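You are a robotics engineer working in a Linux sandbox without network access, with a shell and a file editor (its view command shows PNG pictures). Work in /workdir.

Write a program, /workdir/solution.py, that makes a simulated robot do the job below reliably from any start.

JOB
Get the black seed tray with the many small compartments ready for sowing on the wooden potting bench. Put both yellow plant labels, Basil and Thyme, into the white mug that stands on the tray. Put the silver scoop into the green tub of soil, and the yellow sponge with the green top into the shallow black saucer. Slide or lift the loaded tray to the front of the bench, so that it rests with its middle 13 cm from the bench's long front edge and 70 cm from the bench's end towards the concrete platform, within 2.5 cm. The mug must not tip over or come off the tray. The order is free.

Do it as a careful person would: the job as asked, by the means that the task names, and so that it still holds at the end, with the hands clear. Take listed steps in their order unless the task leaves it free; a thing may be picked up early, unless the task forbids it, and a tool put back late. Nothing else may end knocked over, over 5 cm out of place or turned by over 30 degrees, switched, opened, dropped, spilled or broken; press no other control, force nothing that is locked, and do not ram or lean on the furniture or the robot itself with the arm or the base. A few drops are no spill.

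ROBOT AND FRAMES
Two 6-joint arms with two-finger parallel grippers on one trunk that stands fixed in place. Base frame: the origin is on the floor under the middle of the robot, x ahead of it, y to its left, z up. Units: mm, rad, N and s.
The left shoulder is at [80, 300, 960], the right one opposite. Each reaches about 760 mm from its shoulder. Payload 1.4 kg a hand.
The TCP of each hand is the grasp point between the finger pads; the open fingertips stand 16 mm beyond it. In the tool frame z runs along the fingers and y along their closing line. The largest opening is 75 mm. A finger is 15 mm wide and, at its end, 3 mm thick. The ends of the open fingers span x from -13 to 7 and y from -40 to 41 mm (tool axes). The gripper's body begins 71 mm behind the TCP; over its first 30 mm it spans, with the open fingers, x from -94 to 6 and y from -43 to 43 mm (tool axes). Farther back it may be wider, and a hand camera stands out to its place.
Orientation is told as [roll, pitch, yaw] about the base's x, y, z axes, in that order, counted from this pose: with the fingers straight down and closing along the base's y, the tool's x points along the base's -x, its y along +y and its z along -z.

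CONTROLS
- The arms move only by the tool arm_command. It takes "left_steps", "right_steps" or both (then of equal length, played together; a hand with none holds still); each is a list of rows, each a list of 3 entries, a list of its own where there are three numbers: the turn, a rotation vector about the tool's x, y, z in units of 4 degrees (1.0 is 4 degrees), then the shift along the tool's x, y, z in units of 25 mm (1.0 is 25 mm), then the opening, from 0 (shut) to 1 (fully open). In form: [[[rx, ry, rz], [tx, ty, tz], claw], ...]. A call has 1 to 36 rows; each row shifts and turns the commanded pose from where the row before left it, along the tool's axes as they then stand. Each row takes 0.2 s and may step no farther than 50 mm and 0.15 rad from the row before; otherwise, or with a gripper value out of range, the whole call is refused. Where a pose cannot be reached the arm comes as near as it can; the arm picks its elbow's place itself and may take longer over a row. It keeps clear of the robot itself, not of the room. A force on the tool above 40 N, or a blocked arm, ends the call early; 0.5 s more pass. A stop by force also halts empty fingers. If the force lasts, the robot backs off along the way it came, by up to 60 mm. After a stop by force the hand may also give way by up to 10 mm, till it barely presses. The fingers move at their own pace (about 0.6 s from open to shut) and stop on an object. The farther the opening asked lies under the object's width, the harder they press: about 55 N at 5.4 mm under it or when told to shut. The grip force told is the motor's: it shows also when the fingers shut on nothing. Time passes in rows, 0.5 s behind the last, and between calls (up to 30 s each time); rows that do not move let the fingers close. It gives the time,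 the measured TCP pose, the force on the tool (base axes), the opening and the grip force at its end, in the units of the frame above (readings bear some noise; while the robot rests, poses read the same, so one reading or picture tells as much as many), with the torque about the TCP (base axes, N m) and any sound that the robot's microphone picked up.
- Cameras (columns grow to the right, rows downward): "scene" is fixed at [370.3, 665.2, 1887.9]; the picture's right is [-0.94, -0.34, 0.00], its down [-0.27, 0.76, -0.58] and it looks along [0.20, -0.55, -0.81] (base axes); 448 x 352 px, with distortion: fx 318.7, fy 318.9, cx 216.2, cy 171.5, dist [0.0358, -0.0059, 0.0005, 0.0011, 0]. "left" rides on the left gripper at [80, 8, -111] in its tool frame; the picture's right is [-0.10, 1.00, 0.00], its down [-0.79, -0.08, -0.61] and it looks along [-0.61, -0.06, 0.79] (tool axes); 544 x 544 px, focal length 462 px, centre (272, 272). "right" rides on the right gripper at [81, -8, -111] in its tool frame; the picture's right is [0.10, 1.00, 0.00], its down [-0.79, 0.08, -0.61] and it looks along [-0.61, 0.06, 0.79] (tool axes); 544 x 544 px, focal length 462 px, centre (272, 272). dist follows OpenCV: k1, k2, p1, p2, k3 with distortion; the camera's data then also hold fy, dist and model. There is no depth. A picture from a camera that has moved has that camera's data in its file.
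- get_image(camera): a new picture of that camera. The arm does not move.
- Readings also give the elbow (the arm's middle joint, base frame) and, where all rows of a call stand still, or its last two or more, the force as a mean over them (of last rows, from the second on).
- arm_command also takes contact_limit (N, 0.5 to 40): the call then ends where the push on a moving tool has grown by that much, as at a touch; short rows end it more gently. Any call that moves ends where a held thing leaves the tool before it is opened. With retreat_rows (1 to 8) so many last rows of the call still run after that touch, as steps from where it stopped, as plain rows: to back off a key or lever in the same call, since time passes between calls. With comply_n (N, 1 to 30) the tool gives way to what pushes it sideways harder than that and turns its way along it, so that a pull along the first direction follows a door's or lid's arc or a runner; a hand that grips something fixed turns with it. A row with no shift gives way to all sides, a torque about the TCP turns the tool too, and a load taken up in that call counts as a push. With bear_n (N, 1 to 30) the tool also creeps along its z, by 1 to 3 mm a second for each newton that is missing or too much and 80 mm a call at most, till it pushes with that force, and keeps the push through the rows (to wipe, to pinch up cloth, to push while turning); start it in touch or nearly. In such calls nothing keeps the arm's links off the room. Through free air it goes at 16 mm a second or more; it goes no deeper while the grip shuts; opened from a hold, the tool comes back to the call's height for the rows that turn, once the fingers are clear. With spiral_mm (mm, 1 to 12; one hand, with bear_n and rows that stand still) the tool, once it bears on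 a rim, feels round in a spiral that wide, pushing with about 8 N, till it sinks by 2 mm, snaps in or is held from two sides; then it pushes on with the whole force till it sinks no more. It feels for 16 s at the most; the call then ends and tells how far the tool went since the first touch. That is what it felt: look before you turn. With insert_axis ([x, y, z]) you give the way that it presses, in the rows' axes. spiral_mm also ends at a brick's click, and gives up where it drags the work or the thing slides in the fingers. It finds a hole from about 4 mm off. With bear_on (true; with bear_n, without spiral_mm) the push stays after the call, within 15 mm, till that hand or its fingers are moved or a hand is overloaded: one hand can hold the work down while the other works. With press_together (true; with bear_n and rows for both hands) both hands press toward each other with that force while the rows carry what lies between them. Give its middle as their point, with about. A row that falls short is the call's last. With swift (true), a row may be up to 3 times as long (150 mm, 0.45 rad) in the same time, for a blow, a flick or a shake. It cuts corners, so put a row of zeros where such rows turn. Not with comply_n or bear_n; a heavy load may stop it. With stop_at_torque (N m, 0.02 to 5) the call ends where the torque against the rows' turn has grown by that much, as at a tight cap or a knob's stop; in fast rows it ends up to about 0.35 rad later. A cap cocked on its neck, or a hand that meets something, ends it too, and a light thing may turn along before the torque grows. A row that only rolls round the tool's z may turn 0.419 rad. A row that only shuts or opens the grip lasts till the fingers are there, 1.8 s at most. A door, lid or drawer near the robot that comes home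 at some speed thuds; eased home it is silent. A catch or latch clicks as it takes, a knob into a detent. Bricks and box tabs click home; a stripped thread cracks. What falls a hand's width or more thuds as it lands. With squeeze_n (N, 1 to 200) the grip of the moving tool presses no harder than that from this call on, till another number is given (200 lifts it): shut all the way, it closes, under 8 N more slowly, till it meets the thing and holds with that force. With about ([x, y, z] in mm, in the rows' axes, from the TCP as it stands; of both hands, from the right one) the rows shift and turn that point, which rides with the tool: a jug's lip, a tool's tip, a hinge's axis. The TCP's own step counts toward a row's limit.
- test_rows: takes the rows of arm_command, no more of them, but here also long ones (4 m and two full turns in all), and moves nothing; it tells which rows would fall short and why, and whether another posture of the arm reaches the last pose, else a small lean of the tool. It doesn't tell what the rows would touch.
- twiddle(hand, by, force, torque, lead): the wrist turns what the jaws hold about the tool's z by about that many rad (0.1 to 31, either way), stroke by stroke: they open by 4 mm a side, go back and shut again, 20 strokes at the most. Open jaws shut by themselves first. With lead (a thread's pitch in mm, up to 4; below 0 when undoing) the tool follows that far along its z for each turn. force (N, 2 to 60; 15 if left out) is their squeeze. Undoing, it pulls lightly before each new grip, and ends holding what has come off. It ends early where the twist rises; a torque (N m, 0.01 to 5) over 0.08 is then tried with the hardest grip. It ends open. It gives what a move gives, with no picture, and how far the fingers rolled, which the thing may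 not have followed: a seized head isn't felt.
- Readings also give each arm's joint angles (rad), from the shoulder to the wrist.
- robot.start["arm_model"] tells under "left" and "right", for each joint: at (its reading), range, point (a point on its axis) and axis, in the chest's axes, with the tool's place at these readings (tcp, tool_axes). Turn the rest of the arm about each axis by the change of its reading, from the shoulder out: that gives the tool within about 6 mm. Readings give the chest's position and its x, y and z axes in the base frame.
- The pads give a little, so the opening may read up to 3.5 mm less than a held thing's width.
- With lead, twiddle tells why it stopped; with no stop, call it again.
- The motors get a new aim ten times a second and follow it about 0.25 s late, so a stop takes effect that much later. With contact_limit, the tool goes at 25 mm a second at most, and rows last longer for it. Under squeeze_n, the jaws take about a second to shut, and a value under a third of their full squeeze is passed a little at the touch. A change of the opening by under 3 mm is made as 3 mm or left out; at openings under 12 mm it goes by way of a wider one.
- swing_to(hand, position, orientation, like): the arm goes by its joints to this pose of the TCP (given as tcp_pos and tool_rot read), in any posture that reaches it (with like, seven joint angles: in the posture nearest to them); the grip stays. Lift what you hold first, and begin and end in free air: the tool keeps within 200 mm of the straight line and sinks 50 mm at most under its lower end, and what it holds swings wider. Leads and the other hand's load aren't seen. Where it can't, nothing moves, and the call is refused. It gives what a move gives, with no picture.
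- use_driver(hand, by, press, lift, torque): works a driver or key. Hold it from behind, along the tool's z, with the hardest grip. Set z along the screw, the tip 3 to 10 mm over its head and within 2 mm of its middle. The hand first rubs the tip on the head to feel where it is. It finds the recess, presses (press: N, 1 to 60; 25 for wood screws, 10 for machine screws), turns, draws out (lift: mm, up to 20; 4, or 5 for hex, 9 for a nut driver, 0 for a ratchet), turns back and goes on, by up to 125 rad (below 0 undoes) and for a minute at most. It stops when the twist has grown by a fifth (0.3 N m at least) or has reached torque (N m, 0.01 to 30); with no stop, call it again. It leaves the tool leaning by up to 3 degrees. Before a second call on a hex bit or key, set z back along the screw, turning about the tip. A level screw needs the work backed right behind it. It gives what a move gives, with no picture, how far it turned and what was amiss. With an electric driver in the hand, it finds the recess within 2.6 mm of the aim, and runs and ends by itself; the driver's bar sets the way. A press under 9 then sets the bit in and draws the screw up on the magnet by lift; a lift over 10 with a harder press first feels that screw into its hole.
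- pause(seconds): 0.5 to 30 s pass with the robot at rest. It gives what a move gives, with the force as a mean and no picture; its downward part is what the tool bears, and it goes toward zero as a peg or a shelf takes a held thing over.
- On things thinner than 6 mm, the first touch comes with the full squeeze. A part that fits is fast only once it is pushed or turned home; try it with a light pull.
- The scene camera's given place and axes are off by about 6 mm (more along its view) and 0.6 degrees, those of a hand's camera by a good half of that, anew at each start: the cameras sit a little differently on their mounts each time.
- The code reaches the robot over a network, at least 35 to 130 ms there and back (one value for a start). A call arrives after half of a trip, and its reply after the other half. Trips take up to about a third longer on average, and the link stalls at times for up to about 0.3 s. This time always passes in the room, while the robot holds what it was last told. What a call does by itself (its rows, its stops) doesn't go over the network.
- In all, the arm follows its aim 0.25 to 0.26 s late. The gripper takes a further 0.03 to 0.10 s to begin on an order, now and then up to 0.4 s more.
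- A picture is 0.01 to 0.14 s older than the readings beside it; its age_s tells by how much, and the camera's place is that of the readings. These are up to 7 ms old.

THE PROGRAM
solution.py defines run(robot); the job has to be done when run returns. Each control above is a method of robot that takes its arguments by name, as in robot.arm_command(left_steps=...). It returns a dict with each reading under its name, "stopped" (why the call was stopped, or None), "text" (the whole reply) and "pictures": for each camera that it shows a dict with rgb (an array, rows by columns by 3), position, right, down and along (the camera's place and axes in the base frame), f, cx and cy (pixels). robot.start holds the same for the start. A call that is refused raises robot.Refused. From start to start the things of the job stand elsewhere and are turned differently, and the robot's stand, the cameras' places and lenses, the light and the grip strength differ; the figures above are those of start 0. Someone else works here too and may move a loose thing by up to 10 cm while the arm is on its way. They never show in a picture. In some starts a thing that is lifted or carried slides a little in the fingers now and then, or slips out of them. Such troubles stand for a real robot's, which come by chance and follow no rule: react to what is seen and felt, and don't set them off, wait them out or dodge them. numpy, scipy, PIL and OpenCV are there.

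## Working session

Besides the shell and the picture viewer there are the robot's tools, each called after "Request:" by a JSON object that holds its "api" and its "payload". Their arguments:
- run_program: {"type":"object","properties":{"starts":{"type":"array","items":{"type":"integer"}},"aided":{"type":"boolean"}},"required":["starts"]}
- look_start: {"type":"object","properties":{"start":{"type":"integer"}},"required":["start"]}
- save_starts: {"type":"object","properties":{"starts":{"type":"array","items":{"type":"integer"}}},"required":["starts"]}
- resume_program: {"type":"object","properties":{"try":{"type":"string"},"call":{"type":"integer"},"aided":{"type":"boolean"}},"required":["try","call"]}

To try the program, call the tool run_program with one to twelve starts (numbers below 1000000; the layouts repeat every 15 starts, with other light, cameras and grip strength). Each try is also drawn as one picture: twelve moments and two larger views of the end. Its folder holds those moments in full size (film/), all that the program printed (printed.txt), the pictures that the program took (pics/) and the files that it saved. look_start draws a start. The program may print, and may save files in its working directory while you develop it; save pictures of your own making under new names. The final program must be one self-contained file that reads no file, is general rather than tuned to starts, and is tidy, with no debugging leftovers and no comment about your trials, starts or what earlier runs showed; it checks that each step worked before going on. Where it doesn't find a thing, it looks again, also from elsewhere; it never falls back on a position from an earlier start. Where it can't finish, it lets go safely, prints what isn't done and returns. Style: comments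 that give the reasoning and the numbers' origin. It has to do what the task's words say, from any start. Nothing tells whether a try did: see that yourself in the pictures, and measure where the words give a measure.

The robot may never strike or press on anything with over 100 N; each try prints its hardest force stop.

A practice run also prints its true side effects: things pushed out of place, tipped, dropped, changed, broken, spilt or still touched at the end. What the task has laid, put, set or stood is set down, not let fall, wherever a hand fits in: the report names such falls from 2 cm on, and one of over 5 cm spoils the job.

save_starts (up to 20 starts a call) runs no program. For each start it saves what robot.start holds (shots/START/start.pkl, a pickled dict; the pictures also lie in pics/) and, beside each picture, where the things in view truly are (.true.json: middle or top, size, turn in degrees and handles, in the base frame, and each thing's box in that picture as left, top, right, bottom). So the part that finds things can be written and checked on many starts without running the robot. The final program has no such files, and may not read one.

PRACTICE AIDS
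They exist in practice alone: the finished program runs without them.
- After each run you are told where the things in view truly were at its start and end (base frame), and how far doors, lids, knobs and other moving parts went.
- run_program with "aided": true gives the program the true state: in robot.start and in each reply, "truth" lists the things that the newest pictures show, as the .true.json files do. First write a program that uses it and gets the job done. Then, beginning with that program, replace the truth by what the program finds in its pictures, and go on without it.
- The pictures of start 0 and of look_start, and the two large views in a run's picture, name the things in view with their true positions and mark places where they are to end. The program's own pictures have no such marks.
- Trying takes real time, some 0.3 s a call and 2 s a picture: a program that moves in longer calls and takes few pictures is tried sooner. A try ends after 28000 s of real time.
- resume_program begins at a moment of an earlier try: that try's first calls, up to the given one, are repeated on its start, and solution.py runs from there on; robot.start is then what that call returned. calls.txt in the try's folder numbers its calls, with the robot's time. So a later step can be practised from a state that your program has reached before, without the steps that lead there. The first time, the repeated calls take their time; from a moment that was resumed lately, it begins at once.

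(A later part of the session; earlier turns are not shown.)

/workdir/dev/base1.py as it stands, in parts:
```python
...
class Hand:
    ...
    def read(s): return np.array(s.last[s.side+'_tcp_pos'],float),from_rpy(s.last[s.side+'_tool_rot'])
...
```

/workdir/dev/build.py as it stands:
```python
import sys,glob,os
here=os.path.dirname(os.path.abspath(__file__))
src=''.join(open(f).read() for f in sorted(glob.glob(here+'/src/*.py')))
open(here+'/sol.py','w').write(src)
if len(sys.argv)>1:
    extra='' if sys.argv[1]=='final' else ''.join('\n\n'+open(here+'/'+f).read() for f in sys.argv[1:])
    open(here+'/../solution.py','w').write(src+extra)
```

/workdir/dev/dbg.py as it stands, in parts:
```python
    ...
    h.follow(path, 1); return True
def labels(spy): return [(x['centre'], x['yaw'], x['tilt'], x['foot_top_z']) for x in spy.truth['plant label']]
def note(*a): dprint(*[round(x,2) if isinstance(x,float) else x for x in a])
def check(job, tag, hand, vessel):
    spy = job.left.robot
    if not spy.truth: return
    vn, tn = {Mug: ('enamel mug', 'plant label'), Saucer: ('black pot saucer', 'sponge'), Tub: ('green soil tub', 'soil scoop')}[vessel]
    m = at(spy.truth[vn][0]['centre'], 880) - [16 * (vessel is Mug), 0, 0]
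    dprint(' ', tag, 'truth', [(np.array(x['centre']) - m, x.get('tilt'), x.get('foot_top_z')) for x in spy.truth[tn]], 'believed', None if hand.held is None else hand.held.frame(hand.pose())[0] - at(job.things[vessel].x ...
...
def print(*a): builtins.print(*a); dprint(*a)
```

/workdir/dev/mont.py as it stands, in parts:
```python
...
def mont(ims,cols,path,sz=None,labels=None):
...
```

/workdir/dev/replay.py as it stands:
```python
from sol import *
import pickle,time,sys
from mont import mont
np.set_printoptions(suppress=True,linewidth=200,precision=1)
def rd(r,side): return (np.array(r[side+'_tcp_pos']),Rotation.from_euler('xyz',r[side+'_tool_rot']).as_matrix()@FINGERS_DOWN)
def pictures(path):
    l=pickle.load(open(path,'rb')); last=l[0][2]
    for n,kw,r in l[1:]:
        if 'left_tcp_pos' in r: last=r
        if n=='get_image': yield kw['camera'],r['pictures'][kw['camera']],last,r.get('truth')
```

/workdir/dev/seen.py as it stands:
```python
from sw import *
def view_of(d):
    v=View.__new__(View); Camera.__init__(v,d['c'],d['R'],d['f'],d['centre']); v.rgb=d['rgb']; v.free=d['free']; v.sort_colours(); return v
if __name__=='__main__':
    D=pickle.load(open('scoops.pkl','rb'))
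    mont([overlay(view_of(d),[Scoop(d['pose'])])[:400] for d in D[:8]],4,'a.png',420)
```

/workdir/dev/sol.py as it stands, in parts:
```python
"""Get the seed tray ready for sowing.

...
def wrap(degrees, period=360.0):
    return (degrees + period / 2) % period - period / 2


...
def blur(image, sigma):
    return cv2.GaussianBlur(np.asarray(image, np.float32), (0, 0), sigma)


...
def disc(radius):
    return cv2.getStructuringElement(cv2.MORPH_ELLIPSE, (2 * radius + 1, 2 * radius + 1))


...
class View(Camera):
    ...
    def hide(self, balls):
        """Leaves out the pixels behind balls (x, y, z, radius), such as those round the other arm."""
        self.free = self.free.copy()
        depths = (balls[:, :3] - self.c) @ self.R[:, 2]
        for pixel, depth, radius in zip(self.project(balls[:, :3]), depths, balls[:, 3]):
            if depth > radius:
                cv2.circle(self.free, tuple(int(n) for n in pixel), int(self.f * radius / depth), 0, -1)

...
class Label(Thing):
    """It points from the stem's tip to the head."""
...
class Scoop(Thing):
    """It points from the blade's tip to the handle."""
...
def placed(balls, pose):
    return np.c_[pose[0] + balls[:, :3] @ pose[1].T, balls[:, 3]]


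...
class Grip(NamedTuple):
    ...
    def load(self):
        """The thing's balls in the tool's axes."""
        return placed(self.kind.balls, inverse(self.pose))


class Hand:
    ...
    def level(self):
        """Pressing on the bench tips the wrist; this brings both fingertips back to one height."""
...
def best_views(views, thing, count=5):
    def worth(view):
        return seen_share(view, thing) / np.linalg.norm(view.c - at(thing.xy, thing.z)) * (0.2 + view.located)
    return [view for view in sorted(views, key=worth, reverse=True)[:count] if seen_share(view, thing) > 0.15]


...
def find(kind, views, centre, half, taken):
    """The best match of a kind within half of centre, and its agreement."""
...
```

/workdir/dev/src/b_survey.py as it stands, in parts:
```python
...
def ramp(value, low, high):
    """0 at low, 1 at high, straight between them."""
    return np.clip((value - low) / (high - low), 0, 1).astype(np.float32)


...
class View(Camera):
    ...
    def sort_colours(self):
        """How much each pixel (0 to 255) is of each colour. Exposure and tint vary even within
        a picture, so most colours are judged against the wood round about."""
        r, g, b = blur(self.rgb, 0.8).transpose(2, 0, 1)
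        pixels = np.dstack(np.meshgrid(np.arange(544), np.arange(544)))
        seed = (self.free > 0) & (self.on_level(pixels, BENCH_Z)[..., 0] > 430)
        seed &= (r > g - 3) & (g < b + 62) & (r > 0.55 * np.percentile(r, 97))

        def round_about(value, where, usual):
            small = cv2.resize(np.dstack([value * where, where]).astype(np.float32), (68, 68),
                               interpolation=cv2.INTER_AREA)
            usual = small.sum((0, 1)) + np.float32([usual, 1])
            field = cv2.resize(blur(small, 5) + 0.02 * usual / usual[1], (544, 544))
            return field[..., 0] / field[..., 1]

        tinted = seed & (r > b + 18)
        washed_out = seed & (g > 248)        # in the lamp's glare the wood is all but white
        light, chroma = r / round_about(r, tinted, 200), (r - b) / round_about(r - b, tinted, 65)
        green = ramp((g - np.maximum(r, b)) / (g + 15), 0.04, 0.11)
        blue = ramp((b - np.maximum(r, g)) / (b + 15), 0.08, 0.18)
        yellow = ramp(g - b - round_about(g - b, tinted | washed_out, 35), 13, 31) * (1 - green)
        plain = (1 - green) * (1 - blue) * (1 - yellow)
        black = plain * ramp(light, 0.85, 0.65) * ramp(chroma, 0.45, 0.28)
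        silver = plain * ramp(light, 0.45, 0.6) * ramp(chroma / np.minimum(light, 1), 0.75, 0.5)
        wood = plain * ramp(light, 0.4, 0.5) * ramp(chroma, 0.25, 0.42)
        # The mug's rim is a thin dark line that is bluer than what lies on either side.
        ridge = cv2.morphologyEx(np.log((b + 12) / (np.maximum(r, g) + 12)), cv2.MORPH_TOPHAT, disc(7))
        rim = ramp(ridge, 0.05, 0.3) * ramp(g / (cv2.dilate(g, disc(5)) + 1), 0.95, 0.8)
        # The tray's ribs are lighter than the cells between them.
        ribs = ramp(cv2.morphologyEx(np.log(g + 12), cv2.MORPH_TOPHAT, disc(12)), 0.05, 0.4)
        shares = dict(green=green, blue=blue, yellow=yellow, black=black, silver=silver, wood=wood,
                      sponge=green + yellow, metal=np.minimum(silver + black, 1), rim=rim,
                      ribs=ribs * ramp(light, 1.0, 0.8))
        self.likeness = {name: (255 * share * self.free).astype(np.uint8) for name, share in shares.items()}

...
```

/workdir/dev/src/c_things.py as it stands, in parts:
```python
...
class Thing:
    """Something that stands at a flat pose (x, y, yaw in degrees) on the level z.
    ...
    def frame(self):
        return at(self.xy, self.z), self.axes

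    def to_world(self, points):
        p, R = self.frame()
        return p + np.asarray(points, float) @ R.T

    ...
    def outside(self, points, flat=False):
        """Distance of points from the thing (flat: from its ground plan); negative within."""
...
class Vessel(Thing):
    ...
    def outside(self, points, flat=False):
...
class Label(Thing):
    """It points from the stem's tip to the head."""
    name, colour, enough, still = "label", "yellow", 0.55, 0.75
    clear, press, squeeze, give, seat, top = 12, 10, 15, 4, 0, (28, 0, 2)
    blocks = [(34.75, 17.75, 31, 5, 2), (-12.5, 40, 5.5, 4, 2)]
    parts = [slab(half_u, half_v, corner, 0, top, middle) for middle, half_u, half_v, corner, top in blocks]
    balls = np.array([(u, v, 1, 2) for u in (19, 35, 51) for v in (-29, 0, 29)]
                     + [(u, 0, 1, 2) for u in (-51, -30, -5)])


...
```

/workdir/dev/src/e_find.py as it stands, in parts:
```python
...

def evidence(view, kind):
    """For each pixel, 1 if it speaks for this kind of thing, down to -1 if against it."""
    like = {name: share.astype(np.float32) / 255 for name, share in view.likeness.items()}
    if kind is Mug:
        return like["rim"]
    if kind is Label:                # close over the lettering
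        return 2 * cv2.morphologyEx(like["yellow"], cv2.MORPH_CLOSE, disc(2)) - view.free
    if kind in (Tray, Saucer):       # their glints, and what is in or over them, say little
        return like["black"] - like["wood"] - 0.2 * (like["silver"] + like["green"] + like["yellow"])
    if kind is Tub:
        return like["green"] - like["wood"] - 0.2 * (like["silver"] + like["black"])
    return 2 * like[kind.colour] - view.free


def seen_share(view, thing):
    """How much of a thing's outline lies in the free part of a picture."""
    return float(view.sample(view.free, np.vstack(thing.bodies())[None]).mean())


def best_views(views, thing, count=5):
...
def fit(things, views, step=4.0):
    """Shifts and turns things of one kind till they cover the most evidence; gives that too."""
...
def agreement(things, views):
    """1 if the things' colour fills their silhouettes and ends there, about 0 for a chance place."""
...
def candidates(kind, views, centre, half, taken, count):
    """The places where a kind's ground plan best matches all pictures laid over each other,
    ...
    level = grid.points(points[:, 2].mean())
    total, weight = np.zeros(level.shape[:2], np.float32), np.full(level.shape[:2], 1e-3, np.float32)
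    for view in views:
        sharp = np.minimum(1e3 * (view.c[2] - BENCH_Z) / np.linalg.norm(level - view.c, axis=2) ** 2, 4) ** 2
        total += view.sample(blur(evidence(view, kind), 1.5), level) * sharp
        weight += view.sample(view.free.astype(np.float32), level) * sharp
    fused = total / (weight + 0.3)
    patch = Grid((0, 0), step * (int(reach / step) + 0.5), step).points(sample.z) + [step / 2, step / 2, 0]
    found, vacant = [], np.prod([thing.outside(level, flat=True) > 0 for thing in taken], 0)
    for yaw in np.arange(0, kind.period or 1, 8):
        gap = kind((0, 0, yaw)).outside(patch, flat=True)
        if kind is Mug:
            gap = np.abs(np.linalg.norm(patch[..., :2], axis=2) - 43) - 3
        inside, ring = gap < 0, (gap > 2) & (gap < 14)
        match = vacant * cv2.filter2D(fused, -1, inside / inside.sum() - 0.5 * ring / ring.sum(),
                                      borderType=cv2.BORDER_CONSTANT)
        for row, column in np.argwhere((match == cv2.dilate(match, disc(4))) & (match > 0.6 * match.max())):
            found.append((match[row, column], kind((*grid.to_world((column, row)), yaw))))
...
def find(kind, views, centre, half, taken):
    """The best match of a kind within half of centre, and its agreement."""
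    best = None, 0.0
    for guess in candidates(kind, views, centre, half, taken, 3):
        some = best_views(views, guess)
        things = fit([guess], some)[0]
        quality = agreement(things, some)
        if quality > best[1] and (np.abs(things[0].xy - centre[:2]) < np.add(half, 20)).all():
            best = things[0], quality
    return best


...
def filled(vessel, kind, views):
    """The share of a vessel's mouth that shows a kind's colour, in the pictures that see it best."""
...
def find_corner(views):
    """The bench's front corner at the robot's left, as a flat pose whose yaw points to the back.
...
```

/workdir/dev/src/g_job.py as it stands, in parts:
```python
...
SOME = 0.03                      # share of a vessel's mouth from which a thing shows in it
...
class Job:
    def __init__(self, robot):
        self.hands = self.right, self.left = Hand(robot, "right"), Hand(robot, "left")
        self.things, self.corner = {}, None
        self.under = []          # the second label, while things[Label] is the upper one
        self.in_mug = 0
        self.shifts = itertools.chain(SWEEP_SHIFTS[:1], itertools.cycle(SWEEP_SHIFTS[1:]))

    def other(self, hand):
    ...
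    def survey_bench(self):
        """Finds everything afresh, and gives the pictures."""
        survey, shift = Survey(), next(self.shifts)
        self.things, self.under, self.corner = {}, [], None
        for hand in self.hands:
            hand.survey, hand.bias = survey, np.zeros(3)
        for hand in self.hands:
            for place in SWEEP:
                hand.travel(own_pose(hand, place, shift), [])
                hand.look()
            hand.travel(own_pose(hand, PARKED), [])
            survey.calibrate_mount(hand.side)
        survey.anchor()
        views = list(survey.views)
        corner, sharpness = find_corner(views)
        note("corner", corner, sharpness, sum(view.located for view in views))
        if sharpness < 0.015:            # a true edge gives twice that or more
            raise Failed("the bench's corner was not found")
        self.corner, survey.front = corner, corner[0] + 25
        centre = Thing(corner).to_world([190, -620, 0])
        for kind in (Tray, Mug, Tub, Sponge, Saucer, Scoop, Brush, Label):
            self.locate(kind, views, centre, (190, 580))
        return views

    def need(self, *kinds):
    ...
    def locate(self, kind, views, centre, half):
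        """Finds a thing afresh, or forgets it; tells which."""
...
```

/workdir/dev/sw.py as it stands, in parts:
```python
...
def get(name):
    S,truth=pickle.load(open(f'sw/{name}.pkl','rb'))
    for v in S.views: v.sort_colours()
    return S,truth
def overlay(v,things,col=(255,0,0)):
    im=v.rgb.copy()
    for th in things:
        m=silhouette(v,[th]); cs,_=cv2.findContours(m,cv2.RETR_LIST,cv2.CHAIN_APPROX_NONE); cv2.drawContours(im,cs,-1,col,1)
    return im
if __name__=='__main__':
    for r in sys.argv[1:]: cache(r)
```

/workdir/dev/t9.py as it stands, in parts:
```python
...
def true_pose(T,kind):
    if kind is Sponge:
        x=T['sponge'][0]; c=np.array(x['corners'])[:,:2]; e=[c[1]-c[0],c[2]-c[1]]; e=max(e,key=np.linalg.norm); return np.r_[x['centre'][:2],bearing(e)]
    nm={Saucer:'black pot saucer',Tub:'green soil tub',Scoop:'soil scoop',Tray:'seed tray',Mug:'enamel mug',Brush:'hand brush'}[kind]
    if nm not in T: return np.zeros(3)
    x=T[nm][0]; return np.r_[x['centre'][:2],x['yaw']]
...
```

View /workdir/dev/a.png

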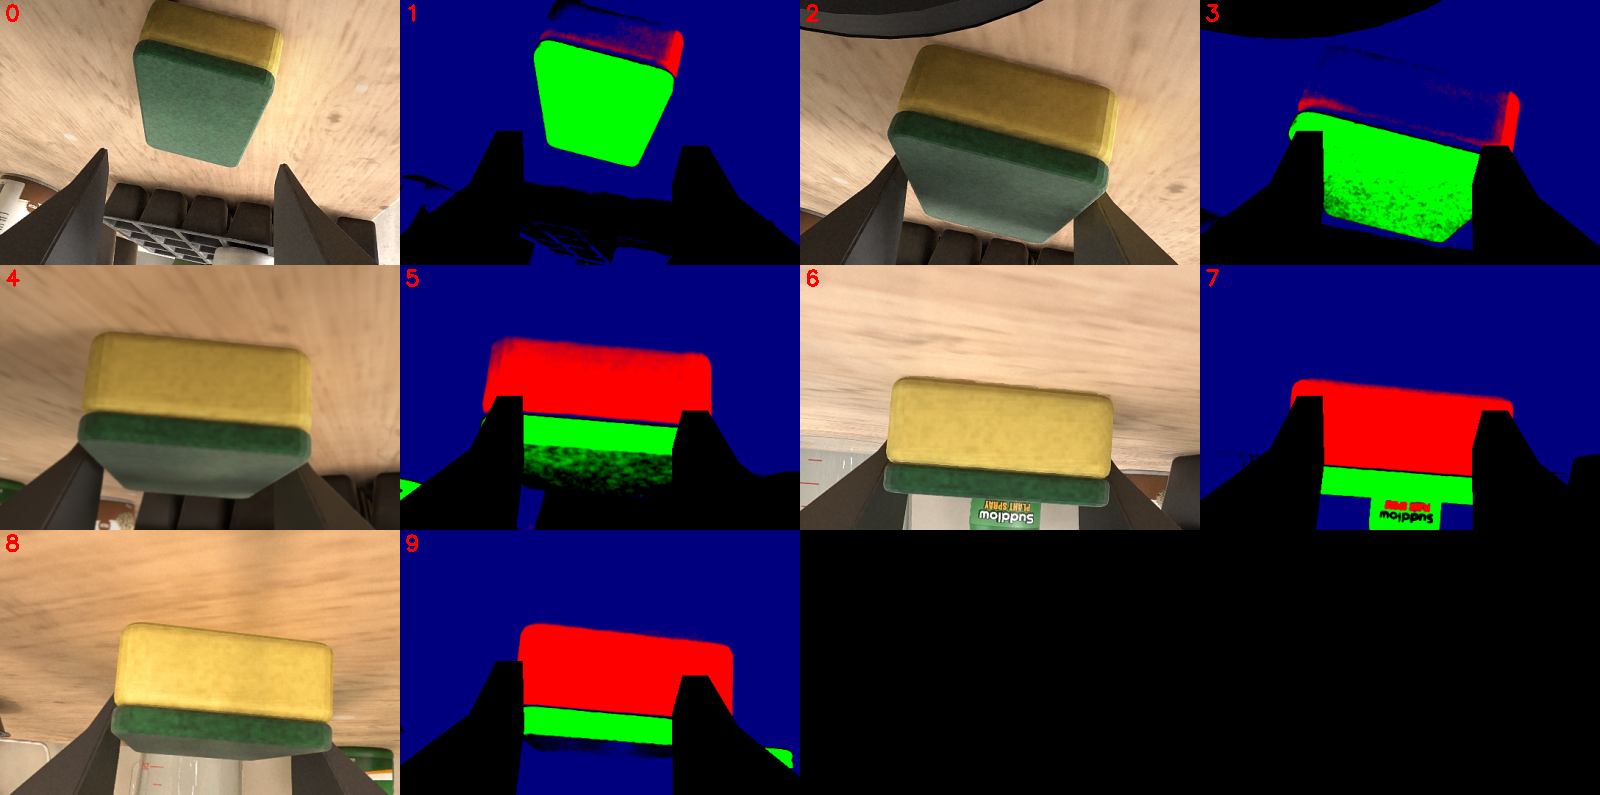

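```bash
cd /workdir/dev; cat > t16.py <<'EOF'
# close looks of all runs: how the fit and the agreement behave, unmoved and with the expectation shifted
from seen import *
import glob,sol
kind=getattr(sol,sys.argv[1]); rows=[]
for f in sorted(glob.glob('../runs/01[3-9]*/seen.pkl')+glob.glob('../runs/02*/seen.pkl')):
    D=[d for d in pickle.load(open(f,'rb')) if d['kind']==kind.__name__][:4]; out=[]
    for d in D:
        v=view_of(d); b=[kind(d['pose'])]+([Label(u) for u in d['under']] if kind is Label else []); a=fit(b,[v],2.0)[0]
        out.append('%.0f %.2f/%.2f'%(np.linalg.norm(a[0].xy-b[0].xy),agreement(b,[v]),agreement(a,[v])))
    print(f[8:19],' | '.join(out))
EOF
python3 t16.py Sponge > o1.txt
python3 - <<'EOF'
def sub(f,a,b,cnt=1):
    s=open(f).read(); assert a in s,(f,a); open(f,'w').write(s.replace(a,b,cnt))
b='src/b_survey.py'
sub(b,'(r > g - 3) & (g < b + 62) & (r >','(r > g - 3) & (g < b + 62) & (g < 1.9 * b) & (r >')
sub(b,'''        yellow = ramp(g - b - round_about(g - b, tinted | washed_out, 35), 13, 31) * (1 - green)
        plain = (1 - green) * (1 - blue) * (1 - yellow)
''','''        yellow = ramp(g - b - round_about(g - b, tinted | washed_out, 35), 13, 31) * (1 - green)
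        # Yellow in the shade differs from wood only by its depth of colour and its hue.
        depth, hue = (g - b) / (g + 5), (g - b) / np.maximum(r - b, 10)
        ochre = (ramp(depth - round_about(depth, tinted, 0.25), 0.1, 0.2)
                 * ramp(hue - round_about(hue, tinted, 0.5), 0.02, 0.07))
        sponge = np.maximum(green + yellow, ochre)
        plain = (1 - sponge) * (1 - blue)
''')
sub(b,'sponge=green + yellow,','sponge=sponge,')
e='src/e_find.py'
sub(e,'''    if kind is Tub:
        return like["green"] - like["wood"] - 0.2 * (like["silver"] + like["black"])''','''    if kind in (Tub, Sponge):
        return like[kind.colour] - like["wood"] - 0.2 * like["metal"]''')
EOF
python3 build.py; python3 t16.py Sponge > o2.txt; paste -d'\n' o1.txt o2.txt
```

```text
013_start17 2 0.78/0.76 | 1 0.75/0.82
013_start17 1 0.84/0.83 | 1 0.72/0.79
013_start19 1 0.94/0.93 | 0 0.89/0.91 | 1 0.78/0.77
013_start19 1 0.96/0.95 | 1 0.80/0.83 | 1 0.68/0.71
013_start20 1 0.92/0.92 | 1 0.80/0.80
013_start20 0 0.95/0.95 | 1 0.81/0.88
014_start30 1 0.88/0.88 | 2 0.56/0.63
014_start30 1 0.90/0.92 | 2 0.53/0.68
014_start31 3 0.81/0.80 | 2 0.96/0.98
014_start31 1 0.82/0.81 | 1 0.87/0.88
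014_start32 3 0.82/0.81 | 2 0.82/0.82
014_start32 2 0.81/0.82 | 1 0.77/0.79
014_start33 1 0.97/0.96 | 3 0.76/0.73 | 18 0.45/0.59 | 3 0.76/0.75
014_start33 1 0.97/0.97 | 2 0.79/0.84 | 3 0.31/0.72 | 2 0.80/0.84
014_start34 1 0.95/0.95 | 1 0.91/0.88 | 2 0.75/0.75
014_start34 1 0.96/0.96 | 1 0.80/0.82 | 1 0.69/0.73
015_start35 16 0.71/0.65 | 43 0.42/0.70 | 17 0.69/0.64 | 45 0.44/0.65
015_start35 2 0.90/0.93 | 2 0.66/0.83 | 1 0.92/0.94 | 1 0.78/0.82
015_start36 1 0.90/0.90 | 1 0.69/0.68
015_start36 0 0.93/0.93 | 1 0.73/0.72
015_start37 3 0.68/0.67 | 2 0.64/0.77
015_start37 1 0.78/0.78 | 2 0.61/0.76
015_start38 1 0.92/0.90 | 2 0.75/0.76
015_start38 0 0.92/0.93 | 1 0.78/0.78
015_start39 4 0.64/0.60 | 9 0.82/0.84
015_start39 2 0.72/0.71 | 1 0.90/0.90
015_start40 1 0.90/0.90 | 4 0.65/0.74
015_start40 1 0.91/0.92 | 2 0.73/0.81
015_start41 2 0.77/0.74 | 3 0.72/0.78
015_start41 1 0.81/0.81 | 1 0.76/0.79
015_start42 2 0.90/0.89 | 2 0.74/0.81
015_start42 1 0.93/0.93 | 3 0.80/0.86
015_start43 2 0.91/0.89 | 2 0.69/0.71
015_start43 0 0.93/0.93 | 2 0.74/0.80
015_start44 2 0.69/0.68 | 1 0.74/0.77
015_start44 2 0.78/0.77 | 0 0.79/0.80
```

```bash
cd /workdir/runs; for s in 36 37; do ls -la 015_start$s | head -12; ls 015_start$s/pics 2>/dev/null | wc -l; wc -l 015_start$s/debug.txt; grep -n "^Looking\|^Not\|^The\|^drag\|^plan\|^scoop\|^labels" 015_start$s/debug.txt | cut -c1-170 | tail -32; tail -2 015_start$s/debug.txt | cut -c1-200; done
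```

```text
total 14004
drwxr-xr-x  4 agent agent     4096 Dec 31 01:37 .
drwxr-xr-x 43 agent agent     4096 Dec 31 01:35 ..
drwxr-xr-x  2 agent agent    16384 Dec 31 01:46 .link
-rw-r--r--  1 agent agent     5016 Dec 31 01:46 debug.txt
drwxr-xr-x  2 agent agent     4096 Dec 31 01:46 pics
-rw-r--r--  1 agent agent      151 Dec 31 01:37 printed.txt
-rw-r--r--  1 agent agent 14209855 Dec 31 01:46 seen.pkl
-rw-r--r--  1 agent agent    85475 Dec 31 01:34 solution.py
140
69 015_start36/debug.txt
7:scoop [502.2 283.4  91. ] 0.7
9:labels [array([ 510.7, -278.2,   90. ]), array([ 475.8, -301.6,   86.5])] 0.93
10:plan right label [-35.   -0.   15.5] [  0.   0. 180.]
16:Looking again, as the right arm was stopped: stopped in row 10 (right hand): the held thing left the tool; the commanded pose is now the measured one.
23:scoop [500.4 282.6  91. ] 0.72
25:labels [array([ 475.1, -301.2,   86.6]), array([ 499.3, -277.9,   83. ])] 0.96
26:plan right label [40.8  0.  16.5] [-15.   0.  -0.]
40:plan right label [35.  21.3 16. ] [ -5.   0. -90.]
54:plan right sponge [ 0.  0. 21.] [-45.   0.  -0.]
68:plan left scoop [74.7  1.9 28.8] [-10.9 -39.5  -7. ]
plan left scoop [74.7  1.9 28.8] [-10.9 -39.5  -7. ]
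confirm handle 0.0
total 16308
drwxr-xr-x  4 agent agent     4096 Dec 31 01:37 .
drwxr-xr-x 43 agent agent     4096 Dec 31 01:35 ..
drwxr-xr-x  2 agent agent    12288 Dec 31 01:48 .link
-rw-r--r--  1 agent agent     5759 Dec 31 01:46 debug.txt
drwxr-xr-x  2 agent agent     4096 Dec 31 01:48 pics
-rw-r--r--  1 agent agent        0 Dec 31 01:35 printed.txt
-rw-r--r--  1 agent agent 16578028 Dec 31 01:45 seen.pkl
-rw-r--r--  1 agent agent    85475 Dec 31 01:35 solution.py
124
74 015_start37/debug.txt
7:scoop [478.  243.3  91. ] 0.64
9:labels [array([ 495.6, -294.5,   15. ]), array([ 515. , -268.1,   94. ])] 0.92
10:plan right label [35.  21.3 16. ] [ -5.   0. -90.]
24:plan right label [40.8  0.  16.5] [-15.   0.  -0.]
38:plan right sponge [ 0.  0. 26.] [-50. -10.  -0.]
52:plan left scoop [73.7  1.8 28.5] [-30.9 -39.5  -7. ]
64:plan left tray [ 53.2 -85.2  47.6] [-50.   0.  90.]
mug [ 567.2 -222.3    0. ] 0.42
tray way [-2.9 -0.6  0. ]
```

```bash
cd /workdir/dev
python3 - <<'EOF'
def sub(f,a,b,cnt=1):
    s=open(f).read(); assert a in s,(f,a); open(f,'w').write(s.replace(a,b,cnt))
e='src/e_find.py'
s=open(e).read(); a=s.index('def evidence('); b=s.index('def seen_share')
s=s[:a]+'''def evidence(view, kind):
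    """For each pixel, 1 if it speaks for this kind of thing, down to -1 if against it."""
    def like(colour):
        return view.likeness[colour].astype(np.float32) / 255

    if kind is Mug:
        image = like("rim")
    elif kind is Label:              # closed over the lettering
        image = 2 * cv2.morphologyEx(like("yellow"), cv2.MORPH_CLOSE, disc(2)) - 1
    elif kind in (Tray, Saucer):     # their glints, and what is in or over them, say little
        image = like("black") - like("wood") - 0.2 * (like("silver") + like("sponge"))
    elif kind in (Tub, Sponge):      # nor do the soil, or the sheen on the sponge's top
        image = like(kind.colour) - like("wood") - 0.2 * like("metal")
    else:
        image = 2 * like(kind.colour) - 1
    return image * view.free


'''+s[b:]
open(e,'w').write(s)
sub(e,'''    found, vacant = [], np.prod([thing.outside(level, flat=True) > 0 for thing in taken], 0)
''','''    found, vacant = [], (np.abs(level[..., :2] - centre[:2]) < half).all(2)
    for thing in taken:
        vacant &= thing.outside(level, flat=True) > 0
''')
sub(e,'candidates(kind, views, centre, half, taken, 3)','candidates(kind, views, centre, half, taken, 4)')
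g='src/g_job.py'
sub(g,'''        centre = Thing(corner).to_world([190, -620, 0])
        for kind in (Tray, Mug, Tub, Sponge, Saucer, Scoop, Brush, Label):
            self.locate(kind, views, centre, (190, 580))
        return views
''','''        self.locate_all(views)
        return views

    def locate_all(self, views):
        centre, half = Thing(self.corner).to_world([190, -620, 0]), (185, 580)
        for kind in (Tray, Mug, Tub, Sponge, Saucer, Scoop, Brush):
            self.locate(kind, views, centre, half)
        if Mug in self.things:
            self.in_mug = max(self.in_mug, 1) if filled(self.things[Mug], Label, views) > SOME else 0
        self.locate(Label, views, centre, half)
''')
sub(g,'''        self.under = []
        for count in range(max''','''        self.under = []
        for view in views if Sponge in self.things else ():      # it is yellow too
            view.hide(placed(Sponge.balls + [0, 0, 0, 6], self.things[Sponge].frame()))
        for count in range(max''')
sub('src/c_things.py','"label", "yellow", 0.55, 0.75','"label", "yellow", 0.6, 0.75')
EOF
python3 build.py
cat > reg.py <<'EOF'
# regression of the finding over the cached sweeps
from sw import *
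NM={Saucer:'black pot saucer',Tub:'green soil tub',Scoop:'soil scoop',Tray:'seed tray',Mug:'enamel mug',Brush:'hand brush',Sponge:'sponge'}
def job_on(S):
    j=Job.__new__(Job); j.things={}; j.under=[]; j.in_mug=0; j.corner,sh=find_corner(S.views); return j
def report(name):
    S,T=get(name); j=job_on(S); Q={}
    def note(*a):
        if a[0]!='filled': Q[a[0]]=a[-1]
    sol.note=note; t=time.time(); j.locate_all(S.views)
    off=j.things[Tray].xy-T['seed tray'][0]['centre'][:2] if Tray in j.things else 0; out=[]
    for k,nm in NM.items():
        q=Q[k.name]; x=T.get(nm,[None])[0]
        if k not in j.things: out.append('%s -%.2f%s'%(k.name[:3],q,'' if k is Scoop and x['centre'][2]>930 else '!!')); continue
        d=np.linalg.norm(j.things[k].xy-off-x['centre'][:2]+[16*(k is Mug),0]) if x else 0
        dy=wrap(j.things[k].yaw-x['yaw']) if k is Scoop else 0
        out.append('%s %.2f%s'%(k.name[:3],q,'(%.0f,%.0f)!!'%(d,dy) if d>14 or abs(dy)>6 else ''))
    L=([j.things[Label]]+j.under) if Label in j.things else []; TL=[x for x in T['plant label'] if x['centre'][2]<920]
    err=[round(min([np.linalg.norm(l.xy-off-x['centre'][:2]) for x in TL]+[999])) for l in L]
    print(name[9:],*out,'L%d/%d %.2f'%(len(L),len(TL),Q['labels']),err,'mug',j.in_mug,'!!' if len(L)!=len(TL) or max(err+[0])>10 else '',flush=True)
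if __name__=='__main__':
    names=sorted(os.path.basename(f)[:-4] for f in glob.glob('sw/*%s*.pkl'%(sys.argv[3] if len(sys.argv)>3 else '')))
    for n in names[int(sys.argv[1])::int(sys.argv[2])]: report(n)
EOF
export OMP_NUM_THREADS=1 OPENBLAS_NUM_THREADS=1; (python3 reg.py 0 2 > o1.txt 2>&1 & python3 reg.py 1 2 > o2.txt 2>&1; wait); sort o1.txt o2.txt
```

```text
30_0 sau 0.93 tub 0.80 sco 0.47 tra 0.75 mug 0.34 bru 0.71 spo 0.97 L2/2 0.96 [2, 2] mug 0 
30_1 sau 0.63 tub 0.66 sco 0.34(97,-30)!! tra 0.76 mug 0.39 bru 0.71 spo -0.62!! L0/0 0.26 [] mug 1 
31_0 sau 0.91 tub 0.85 sco 0.71 tra 0.76 mug 0.32 bru 0.71 spo 0.83 L2/2 0.97 [4, 4] mug 0 
31_1 sau 0.61 tub 0.79 sco 0.40(87,-12)!! tra 0.83 mug 0.23 bru 0.71 spo -0.61!! L0/0 0.00 [] mug 1 
31_2 sau 0.60 tub 0.79 sco 0.38(84,-12)!! tra 0.80 mug 0.32 bru 0.74 spo -0.61!! L0/0 0.20 [] mug 1 
32_0 sau 0.95 tub 0.79 sco 0.80 tra 0.80 mug 0.47 bru 0.73 spo 0.97 L2/2 0.96 [6, 6] mug 0 
32_1 sau 0.60 tub 0.69 sco 0.39(83,-4)!! tra 0.85 mug 0.47 bru 0.76 spo -0.48!! L0/0 0.00 [] mug 1 
33_0 sau 0.95 tub 0.81 sco 0.73 tra 0.84 mug 0.50 bru 0.73 spo 0.98 L2/2 0.98 [2, 1] mug 0 
33_1 sau 0.61 tub 0.71 sco 0.41(103,-34)!! tra 0.83 mug 0.39 bru 0.73 spo -0.50!! L0/0 0.11 [] mug 1 
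34_0 sau 0.96 tub 0.77 sco 0.64 tra 0.83 mug 0.54 bru 0.73 spo 0.97 L2/2 0.94 [6, 4] mug 0 
34_1 sau 0.65 tub 0.72 sco 0.42(92,-26)!! tra 0.84 mug 0.48 bru 0.72 spo -0.59!! L0/0 0.22 [] mug 1 
35_0 sau 0.92 tub 0.82 sco 0.74 tra 0.82 mug 0.47 bru 0.72(17,0)!! spo 0.97 L2/2 0.97 [2, 2] mug 0 
35_1 sau 0.94 tub 0.81 sco 0.81 tra 0.80 mug 0.45 bru 0.73(17,0)!! spo 0.84 L1/1 0.86 [2] mug 1 
35_2 sau 0.93 tub 0.80 sco 0.74 tra 0.82 mug 0.43 bru 0.73(16,0)!! spo 0.96 L0/0 0.15 [] mug 1 
35_3 sau 0.92 tub 0.81 sco 0.79 tra 0.75 mug 0.47 bru 0.70(17,0)!! spo 0.97 L0/0 0.00 [] mug 1 
35_4 sau 0.94 tub 0.81 sco 0.80 tra 0.77 mug 0.47 bru 0.71(18,0)!! spo 0.74 L0/0 -0.00 [] mug 1 
35_5 sau 0.93 tub 0.81 sco 0.78 tra 0.83 mug 0.43 bru 0.73(15,0)!! spo 0.72(15,0)!! L0/0 -0.01 [] mug 1 
35_6 sau 0.87 tub 0.70 sco 0.32(112,-41)!! tra 0.81 mug 0.46 bru 0.70 spo -0.60!! L0/0 0.33 [] mug 1 
38_0 sau 0.95 tub 0.80 sco 0.63 tra 0.76 mug 0.29 bru 0.72 spo 0.97 L2/2 0.97 [6, 6] mug 0 
38_1 sau 0.61 tub 0.72 sco 0.47(74,-27)!! tra 0.80 mug 0.30 bru 0.71 spo -0.61!! L0/0 0.27 [] mug 1 
39_0 sau 0.94 tub 0.84 sco 0.72 tra 0.71 mug 0.43 bru 0.69(19,0)!! spo 0.85 L2/2 0.95 [1, 4] mug 0 
39_1 sau 0.64 tub 0.77 sco 0.31(122,-57)!! tra 0.80 mug 0.38 bru 0.67(15,0)!! spo -0.56!! L0/0 0.00 [] mug 1 
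39_2 sau 0.60 tub 0.77 sco 0.34(133,-61)!! tra 0.77 mug 0.35 bru 0.70(16,0)!! spo -0.58!! L0/0 0.00 [] mug 1 
40_0 sau 0.95 tub 0.76 sco 0.43 tra 0.79 mug 0.54 bru 0.75 spo 0.98 L2/2 0.95 [2, 1] mug 0 
40_1 sau 0.67 tub 0.77 sco 0.43 tra 0.80 mug 0.44 bru 0.76 spo -0.58!! L0/0 -0.07 [] mug 1 
40_2 sau 0.69 tub 0.76 sco 0.37 tra 0.76 mug 0.41 bru 0.78 spo -0.58!! L0/0 0.29 [] mug 1 
40_3 sau 0.66 tub 0.79 sco 0.46 tra 0.76 mug 0.43 bru 0.74 spo -0.57!! L0/0 0.00 [] mug 1 
40_4 sau 0.67 tub 0.76 sco 0.40(11,7)!! tra 0.78 mug 0.43 bru 0.76 spo -0.58!! L0/0 0.33 [] mug 1 
40_5 sau 0.69 tub 0.76 sco 0.36(13,7)!! tra 0.82 mug 0.49 bru 0.78 spo -0.58!! L0/0 0.00 [] mug 1 
41_0 sau 0.96 tub 0.78 sco 0.78 tra 0.84 mug 0.49 bru 0.72 spo 0.98 L2/2 0.96 [6, 5] mug 0 
41_1 sau 0.96 tub 0.79 sco 0.80 tra 0.85 mug 0.51 bru 0.74 spo 0.98 L1/1 0.97 [5] mug 1 
41_2 sau 0.95 tub 0.81 sco 0.80 tra 0.85 mug 0.45 bru 0.75 spo 0.97 L0/0 0.00 [] mug 1 
41_3 sau 0.95 tub 0.80 sco 0.79 tra 0.84 mug 0.46 bru 0.70 spo 0.91 L0/0 0.00 [] mug 1 
41_4 sau 0.96 tub 0.79 sco 0.80 tra 0.87 mug 0.46 bru 0.75 spo 0.98 L0/0 0.00 [] mug 1 
41_5 sau 0.64 tub 0.73 sco 0.38(69,-15)!! tra 0.84 mug 0.50 bru 0.76 spo -0.56!! L0/0 0.10 [] mug 1 
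42_0 sau 0.94 tub 0.76 sco 0.50 tra 0.74 mug 0.41 bru 0.71 spo 0.98 L2/2 0.95 [5, 4] mug 0 
42_1 sau 0.65 tub 0.76 sco 0.63 tra 0.75 mug 0.39 bru 0.73 spo -0.60!! L0/0 0.00 [] mug 1 
42_2 sau 0.68 tub 0.77 sco 0.39(73,174)!! tra 0.76 mug 0.36 bru 0.74 spo -0.59!! L0/0 0.00 [] mug 1 
42_3 sau 0.65 tub 0.78 sco 0.62 tra 0.78 mug 0.39 bru 0.70 spo -0.57!! L0/0 0.00 [] mug 1 
42_4 sau 0.65 tub 0.77 sco 0.58 tra 0.75 mug 0.38 bru 0.72 spo -0.60!! L0/0 0.00 [] mug 1 
42_5 sau 0.62 tub 0.77 sco 0.45 tra 0.78 mug 0.47 bru 0.74 spo -0.56!! L0/0 0.00 [] mug 1 
42_6 sau 0.65 tub 0.78 sco 0.60 tra 0.80 mug 0.41 bru 0.70 spo -0.61!! L0/0 0.00 [] mug 1 
43_0 sau 0.95 tub 0.76 sco 0.58 tra 0.79 mug 0.62 bru 0.76 spo 0.99 L2/2 0.96 [1, 2] mug 0 
43_1 sau 0.67 tub 0.80 sco 0.60 tra 0.79 mug 0.49 bru 0.78 spo -0.58!! L0/0 0.11 [] mug 1 
43_2 sau 0.69 tub 0.72 sco 0.32(120,-120)!! tra 0.81 mug 0.50 bru 0.78 spo -0.59!! L0/0 0.04 [] mug 1 
44_0 sau 0.96 tub 0.78 sco -0.29!! tra 0.66 mug 0.44 bru 0.66 spo 0.96 L2/2 0.96 [4, 4] mug 0 
44_1 sau 0.65 tub 0.79 sco 0.31 tra 0.68 mug 0.46 bru 0.68 spo -0.60!! L0/0 0.23 [] mug 1 
44_2 sau 0.65 tub 0.78 sco 0.36 tra 0.65 mug 0.37 bru 0.68 spo -0.60!! L0/0 0.28 [] mug 1 
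44_3 sau 0.62 tub 0.71 sco -0.00 tra 0.75 mug 0.39 bru 0.66 spo -0.56!! L0/0 0.00 [] mug 1 
```

```bash
cd /workdir/dev; cat > t17.py <<'EOF'
from sw import *
ims=[];lab=[]
for n in sys.argv[1:]:
    S,T=get(n); x=T['soil scoop'][0]; th=Scoop((*x['centre'][:2],x['yaw']))
    for v in best_views(S.views,th,3):
        L=v.likeness; ims+=[overlay(v,[th])[:380],np.dstack([L['silver'],L['black'],L['wood']//2])[:380]]; lab+=[n[9:]]*2
mont(ims,6,'a.png',300,labels=lab)
EOF
python3 t17.py 015_start44_0 015_start40_0 015_start42_2 014_start30_0 015_start41_0
```

```text
(no output)
```

View /workdir/dev/a.png

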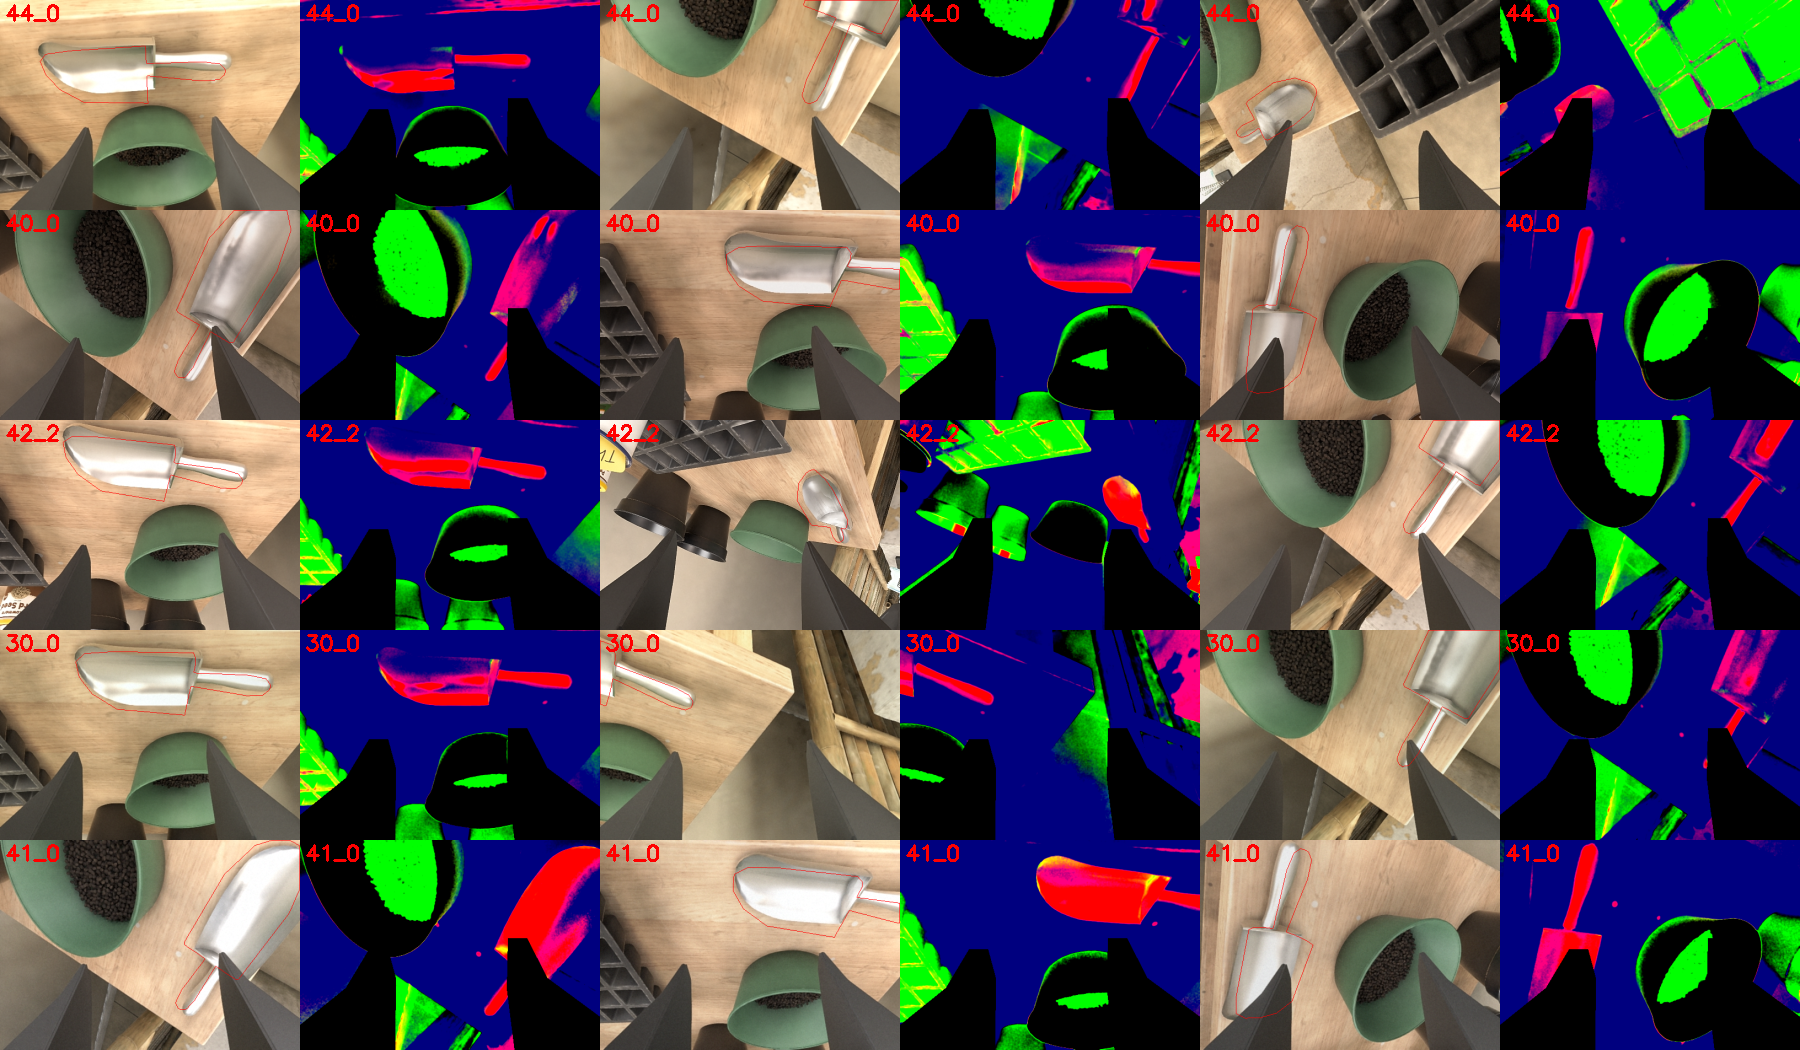

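```bash
cd /workdir/dev; cat > t18.py <<'EOF'
from reg import *
names=[n for n in sorted(os.path.basename(f)[:-4] for f in glob.glob('sw/*.pkl'))][int(sys.argv[1])::2]
ev0=sol.evidence
def more(view,lo,hi):
    r,g,b=blur(view.rgb,0.8).transpose(2,0,1); return None
for n in names:
    S,T=get(n); x=T['soil scoop'][0]; j=job_on(S); c,h=Thing(j.corner).to_world([190,-620,0]),(185,580)
    for k in (Tray,Tub): j.locate(k,S.views,c,h)
    f=filled(j.things[Tub],Scoop,S.views); off=j.things[Tub].xy-T['green soil tub'][0]['centre'][:2]
    if x['centre'][2]>930: print(n[9:],'in tub %.2f'%f); continue
    out=[]; tr=Scoop((*(x['centre'][:2]+off),x['yaw']))
    for w in (1,0.5,0.25):
        sol.evidence=lambda v,k:((1+w)*np.minimum(v.likeness['silver'].astype(np.float32)/255*(1 if w==1 else 1.5),1)-w)*v.free
        th,q=find(Scoop,S.views,c,h,[j.things[Tray],j.things[Tub]])
        d=(th.to_world([65,0,0])-tr.to_world([65,0,0]))@tr.axes
        out.append('%4.0f %4.0f %4.0f q%.2f'%(d[0],d[1],wrap(th.yaw-tr.yaw),q*2/(1+w)))
    sol.evidence=ev0
    print(n[9:],'%.2f'%f,' | '.join(out),flush=True)
EOF
export OMP_NUM_THREADS=1 OPENBLAS_NUM_THREADS=1; (python3 t18.py 0 > o1.txt 2>&1 & python3 t18.py 1 > o2.txt 2>&1; wait); sort o1.txt o2.txt | grep -v "in tub"; sort o1.txt o2.txt | grep "in tub" | tr '\n' ' '
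```

```text
30_0 0.00   -3    1    4 q0.47 |   -0   -0    1 q0.53 |    1    1    2 q0.53
31_0 0.00   -1    1    1 q0.71 |   -1    1    1 q0.76 |   -1    1    2 q0.76
32_0 0.00   -3    0    1 q0.80 |   -2   -1    1 q0.82 |   -1   -0    1 q0.82
33_0 0.00   -0   -1    1 q0.73 |    1    0    1 q0.74 |    1    0    1 q0.74
34_0 0.00   -4    1    2 q0.64 |   -2    1    2 q0.69 |   -1    1    2 q0.69
35_0 0.00    3   -1   -0 q0.74 |    4   -1    0 q0.75 |    4   -1    0 q0.75
35_1 0.00    3    1    0 q0.81 |    4    1    0 q0.82 |    4    0    0 q0.81
35_2 0.00    5   -0   -0 q0.74 |    5   -1   -0 q0.75 |    5   -1    0 q0.75
35_3 0.00    3   -0   -1 q0.79 |    4   -0    0 q0.81 |    5   -0    0 q0.81
35_4 0.00    4   -0   -0 q0.80 |    4   -0   -0 q0.81 |    4   -1   -0 q0.81
35_5 0.00    4   -0   -1 q0.78 |    6   -1   -0 q0.80 |    6   -1   -0 q0.80
38_0 0.00   -2    1    2 q0.63 |   -2    2    2 q0.68 |   -1    2    2 q0.68
39_0 0.00    3   -2    0 q0.72 |    4   -4   -0 q0.71 |    4   -4   -0 q0.71
40_0 0.00   -1    2    5 q0.43 |    2    2    3 q0.51 |    3    2    2 q0.51
40_1 0.00   -1    1    4 q0.43 |    3    1    2 q0.51 |    4    1    2 q0.51
40_2 0.00    1    1    6 q0.37 |    2    2    3 q0.47 |    3    2    2 q0.47
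40_3 0.00    5    3    4 q0.46 |    3    3    2 q0.54 |    2    2    2 q0.54
40_4 0.00   -1    2    7 q0.40 |    1    2    3 q0.50 |    3    3    2 q0.50
40_5 0.00    0    1    7 q0.36 |    2    3    4 q0.46 |    2    2    2 q0.46
41_0 0.00   -3    3    2 q0.78 |   -3    3    2 q0.80 |   -3    3    2 q0.80
41_1 0.00   -4    2    2 q0.80 |   -3    3    2 q0.82 |   -3    3    2 q0.82
41_2 0.00   -3    1    2 q0.80 |   -1    0    1 q0.82 |   -2    1    1 q0.82
41_3 0.00   -2    4    2 q0.79 |   -3    4    2 q0.81 |   -4    3    2 q0.81
41_4 0.00   -4    3    2 q0.80 |   -3    3    2 q0.82 |   -3    3    2 q0.82
42_0 0.00   -4    1    5 q0.50 |   -2    1    2 q0.55 |   -1    1    2 q0.55
42_1 0.00   -1   -1    0 q0.63 |   -1   -0    1 q0.67 |   -1    0    1 q0.67
42_2 0.00 -204    4  174 q0.39 |    0    1    2 q0.47 |    1    2    2 q0.47
42_3 0.00   -2    0    1 q0.62 |   -2    1    1 q0.65 |   -1    1    1 q0.65
42_4 0.00   -3    2    2 q0.58 |   -1    1    1 q0.62 |   -2    3    2 q0.62
42_5 0.00   -2    3    2 q0.45 |   -0    2    2 q0.50 |   -0    2    2 q0.50
42_6 0.00   -2    4    2 q0.60 |   -2    4    2 q0.65 |   -2    4    2 q0.65
43_0 0.00   -3   -1   -3 q0.58 |   -3   -2   -2 q0.62 |   -3   -2   -2 q0.62
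43_1 0.00   -4   -0   -4 q0.60 |   -3    0   -2 q0.63 |   -3   -1   -2 q0.63
44_0 0.00  -13    3    6 q0.29 |   -1    3    3 q0.37 |   -0    3    2 q0.38
44_1 0.00   -9    3    6 q0.31 |   -0    1    2 q0.49 |    0    2    2 q0.48
44_2 0.00    1    2    3 q0.36 |    1    2    2 q0.44 |    0    2    2 q0.44
30_1 in tub 0.23 31_1 in tub 0.25 31_2 in tub 0.23 32_1 in tub 0.25 33_1 in tub 0.29 34_1 in tub 0.27 35_6 in tub 0.23 38_1 in tub 0.30 39_1 in tub 0.15 39_2 in tub 0.13 41_5 in tub 0.37 43_2 in tub 0.15 44_3 in tub 0.15 
```

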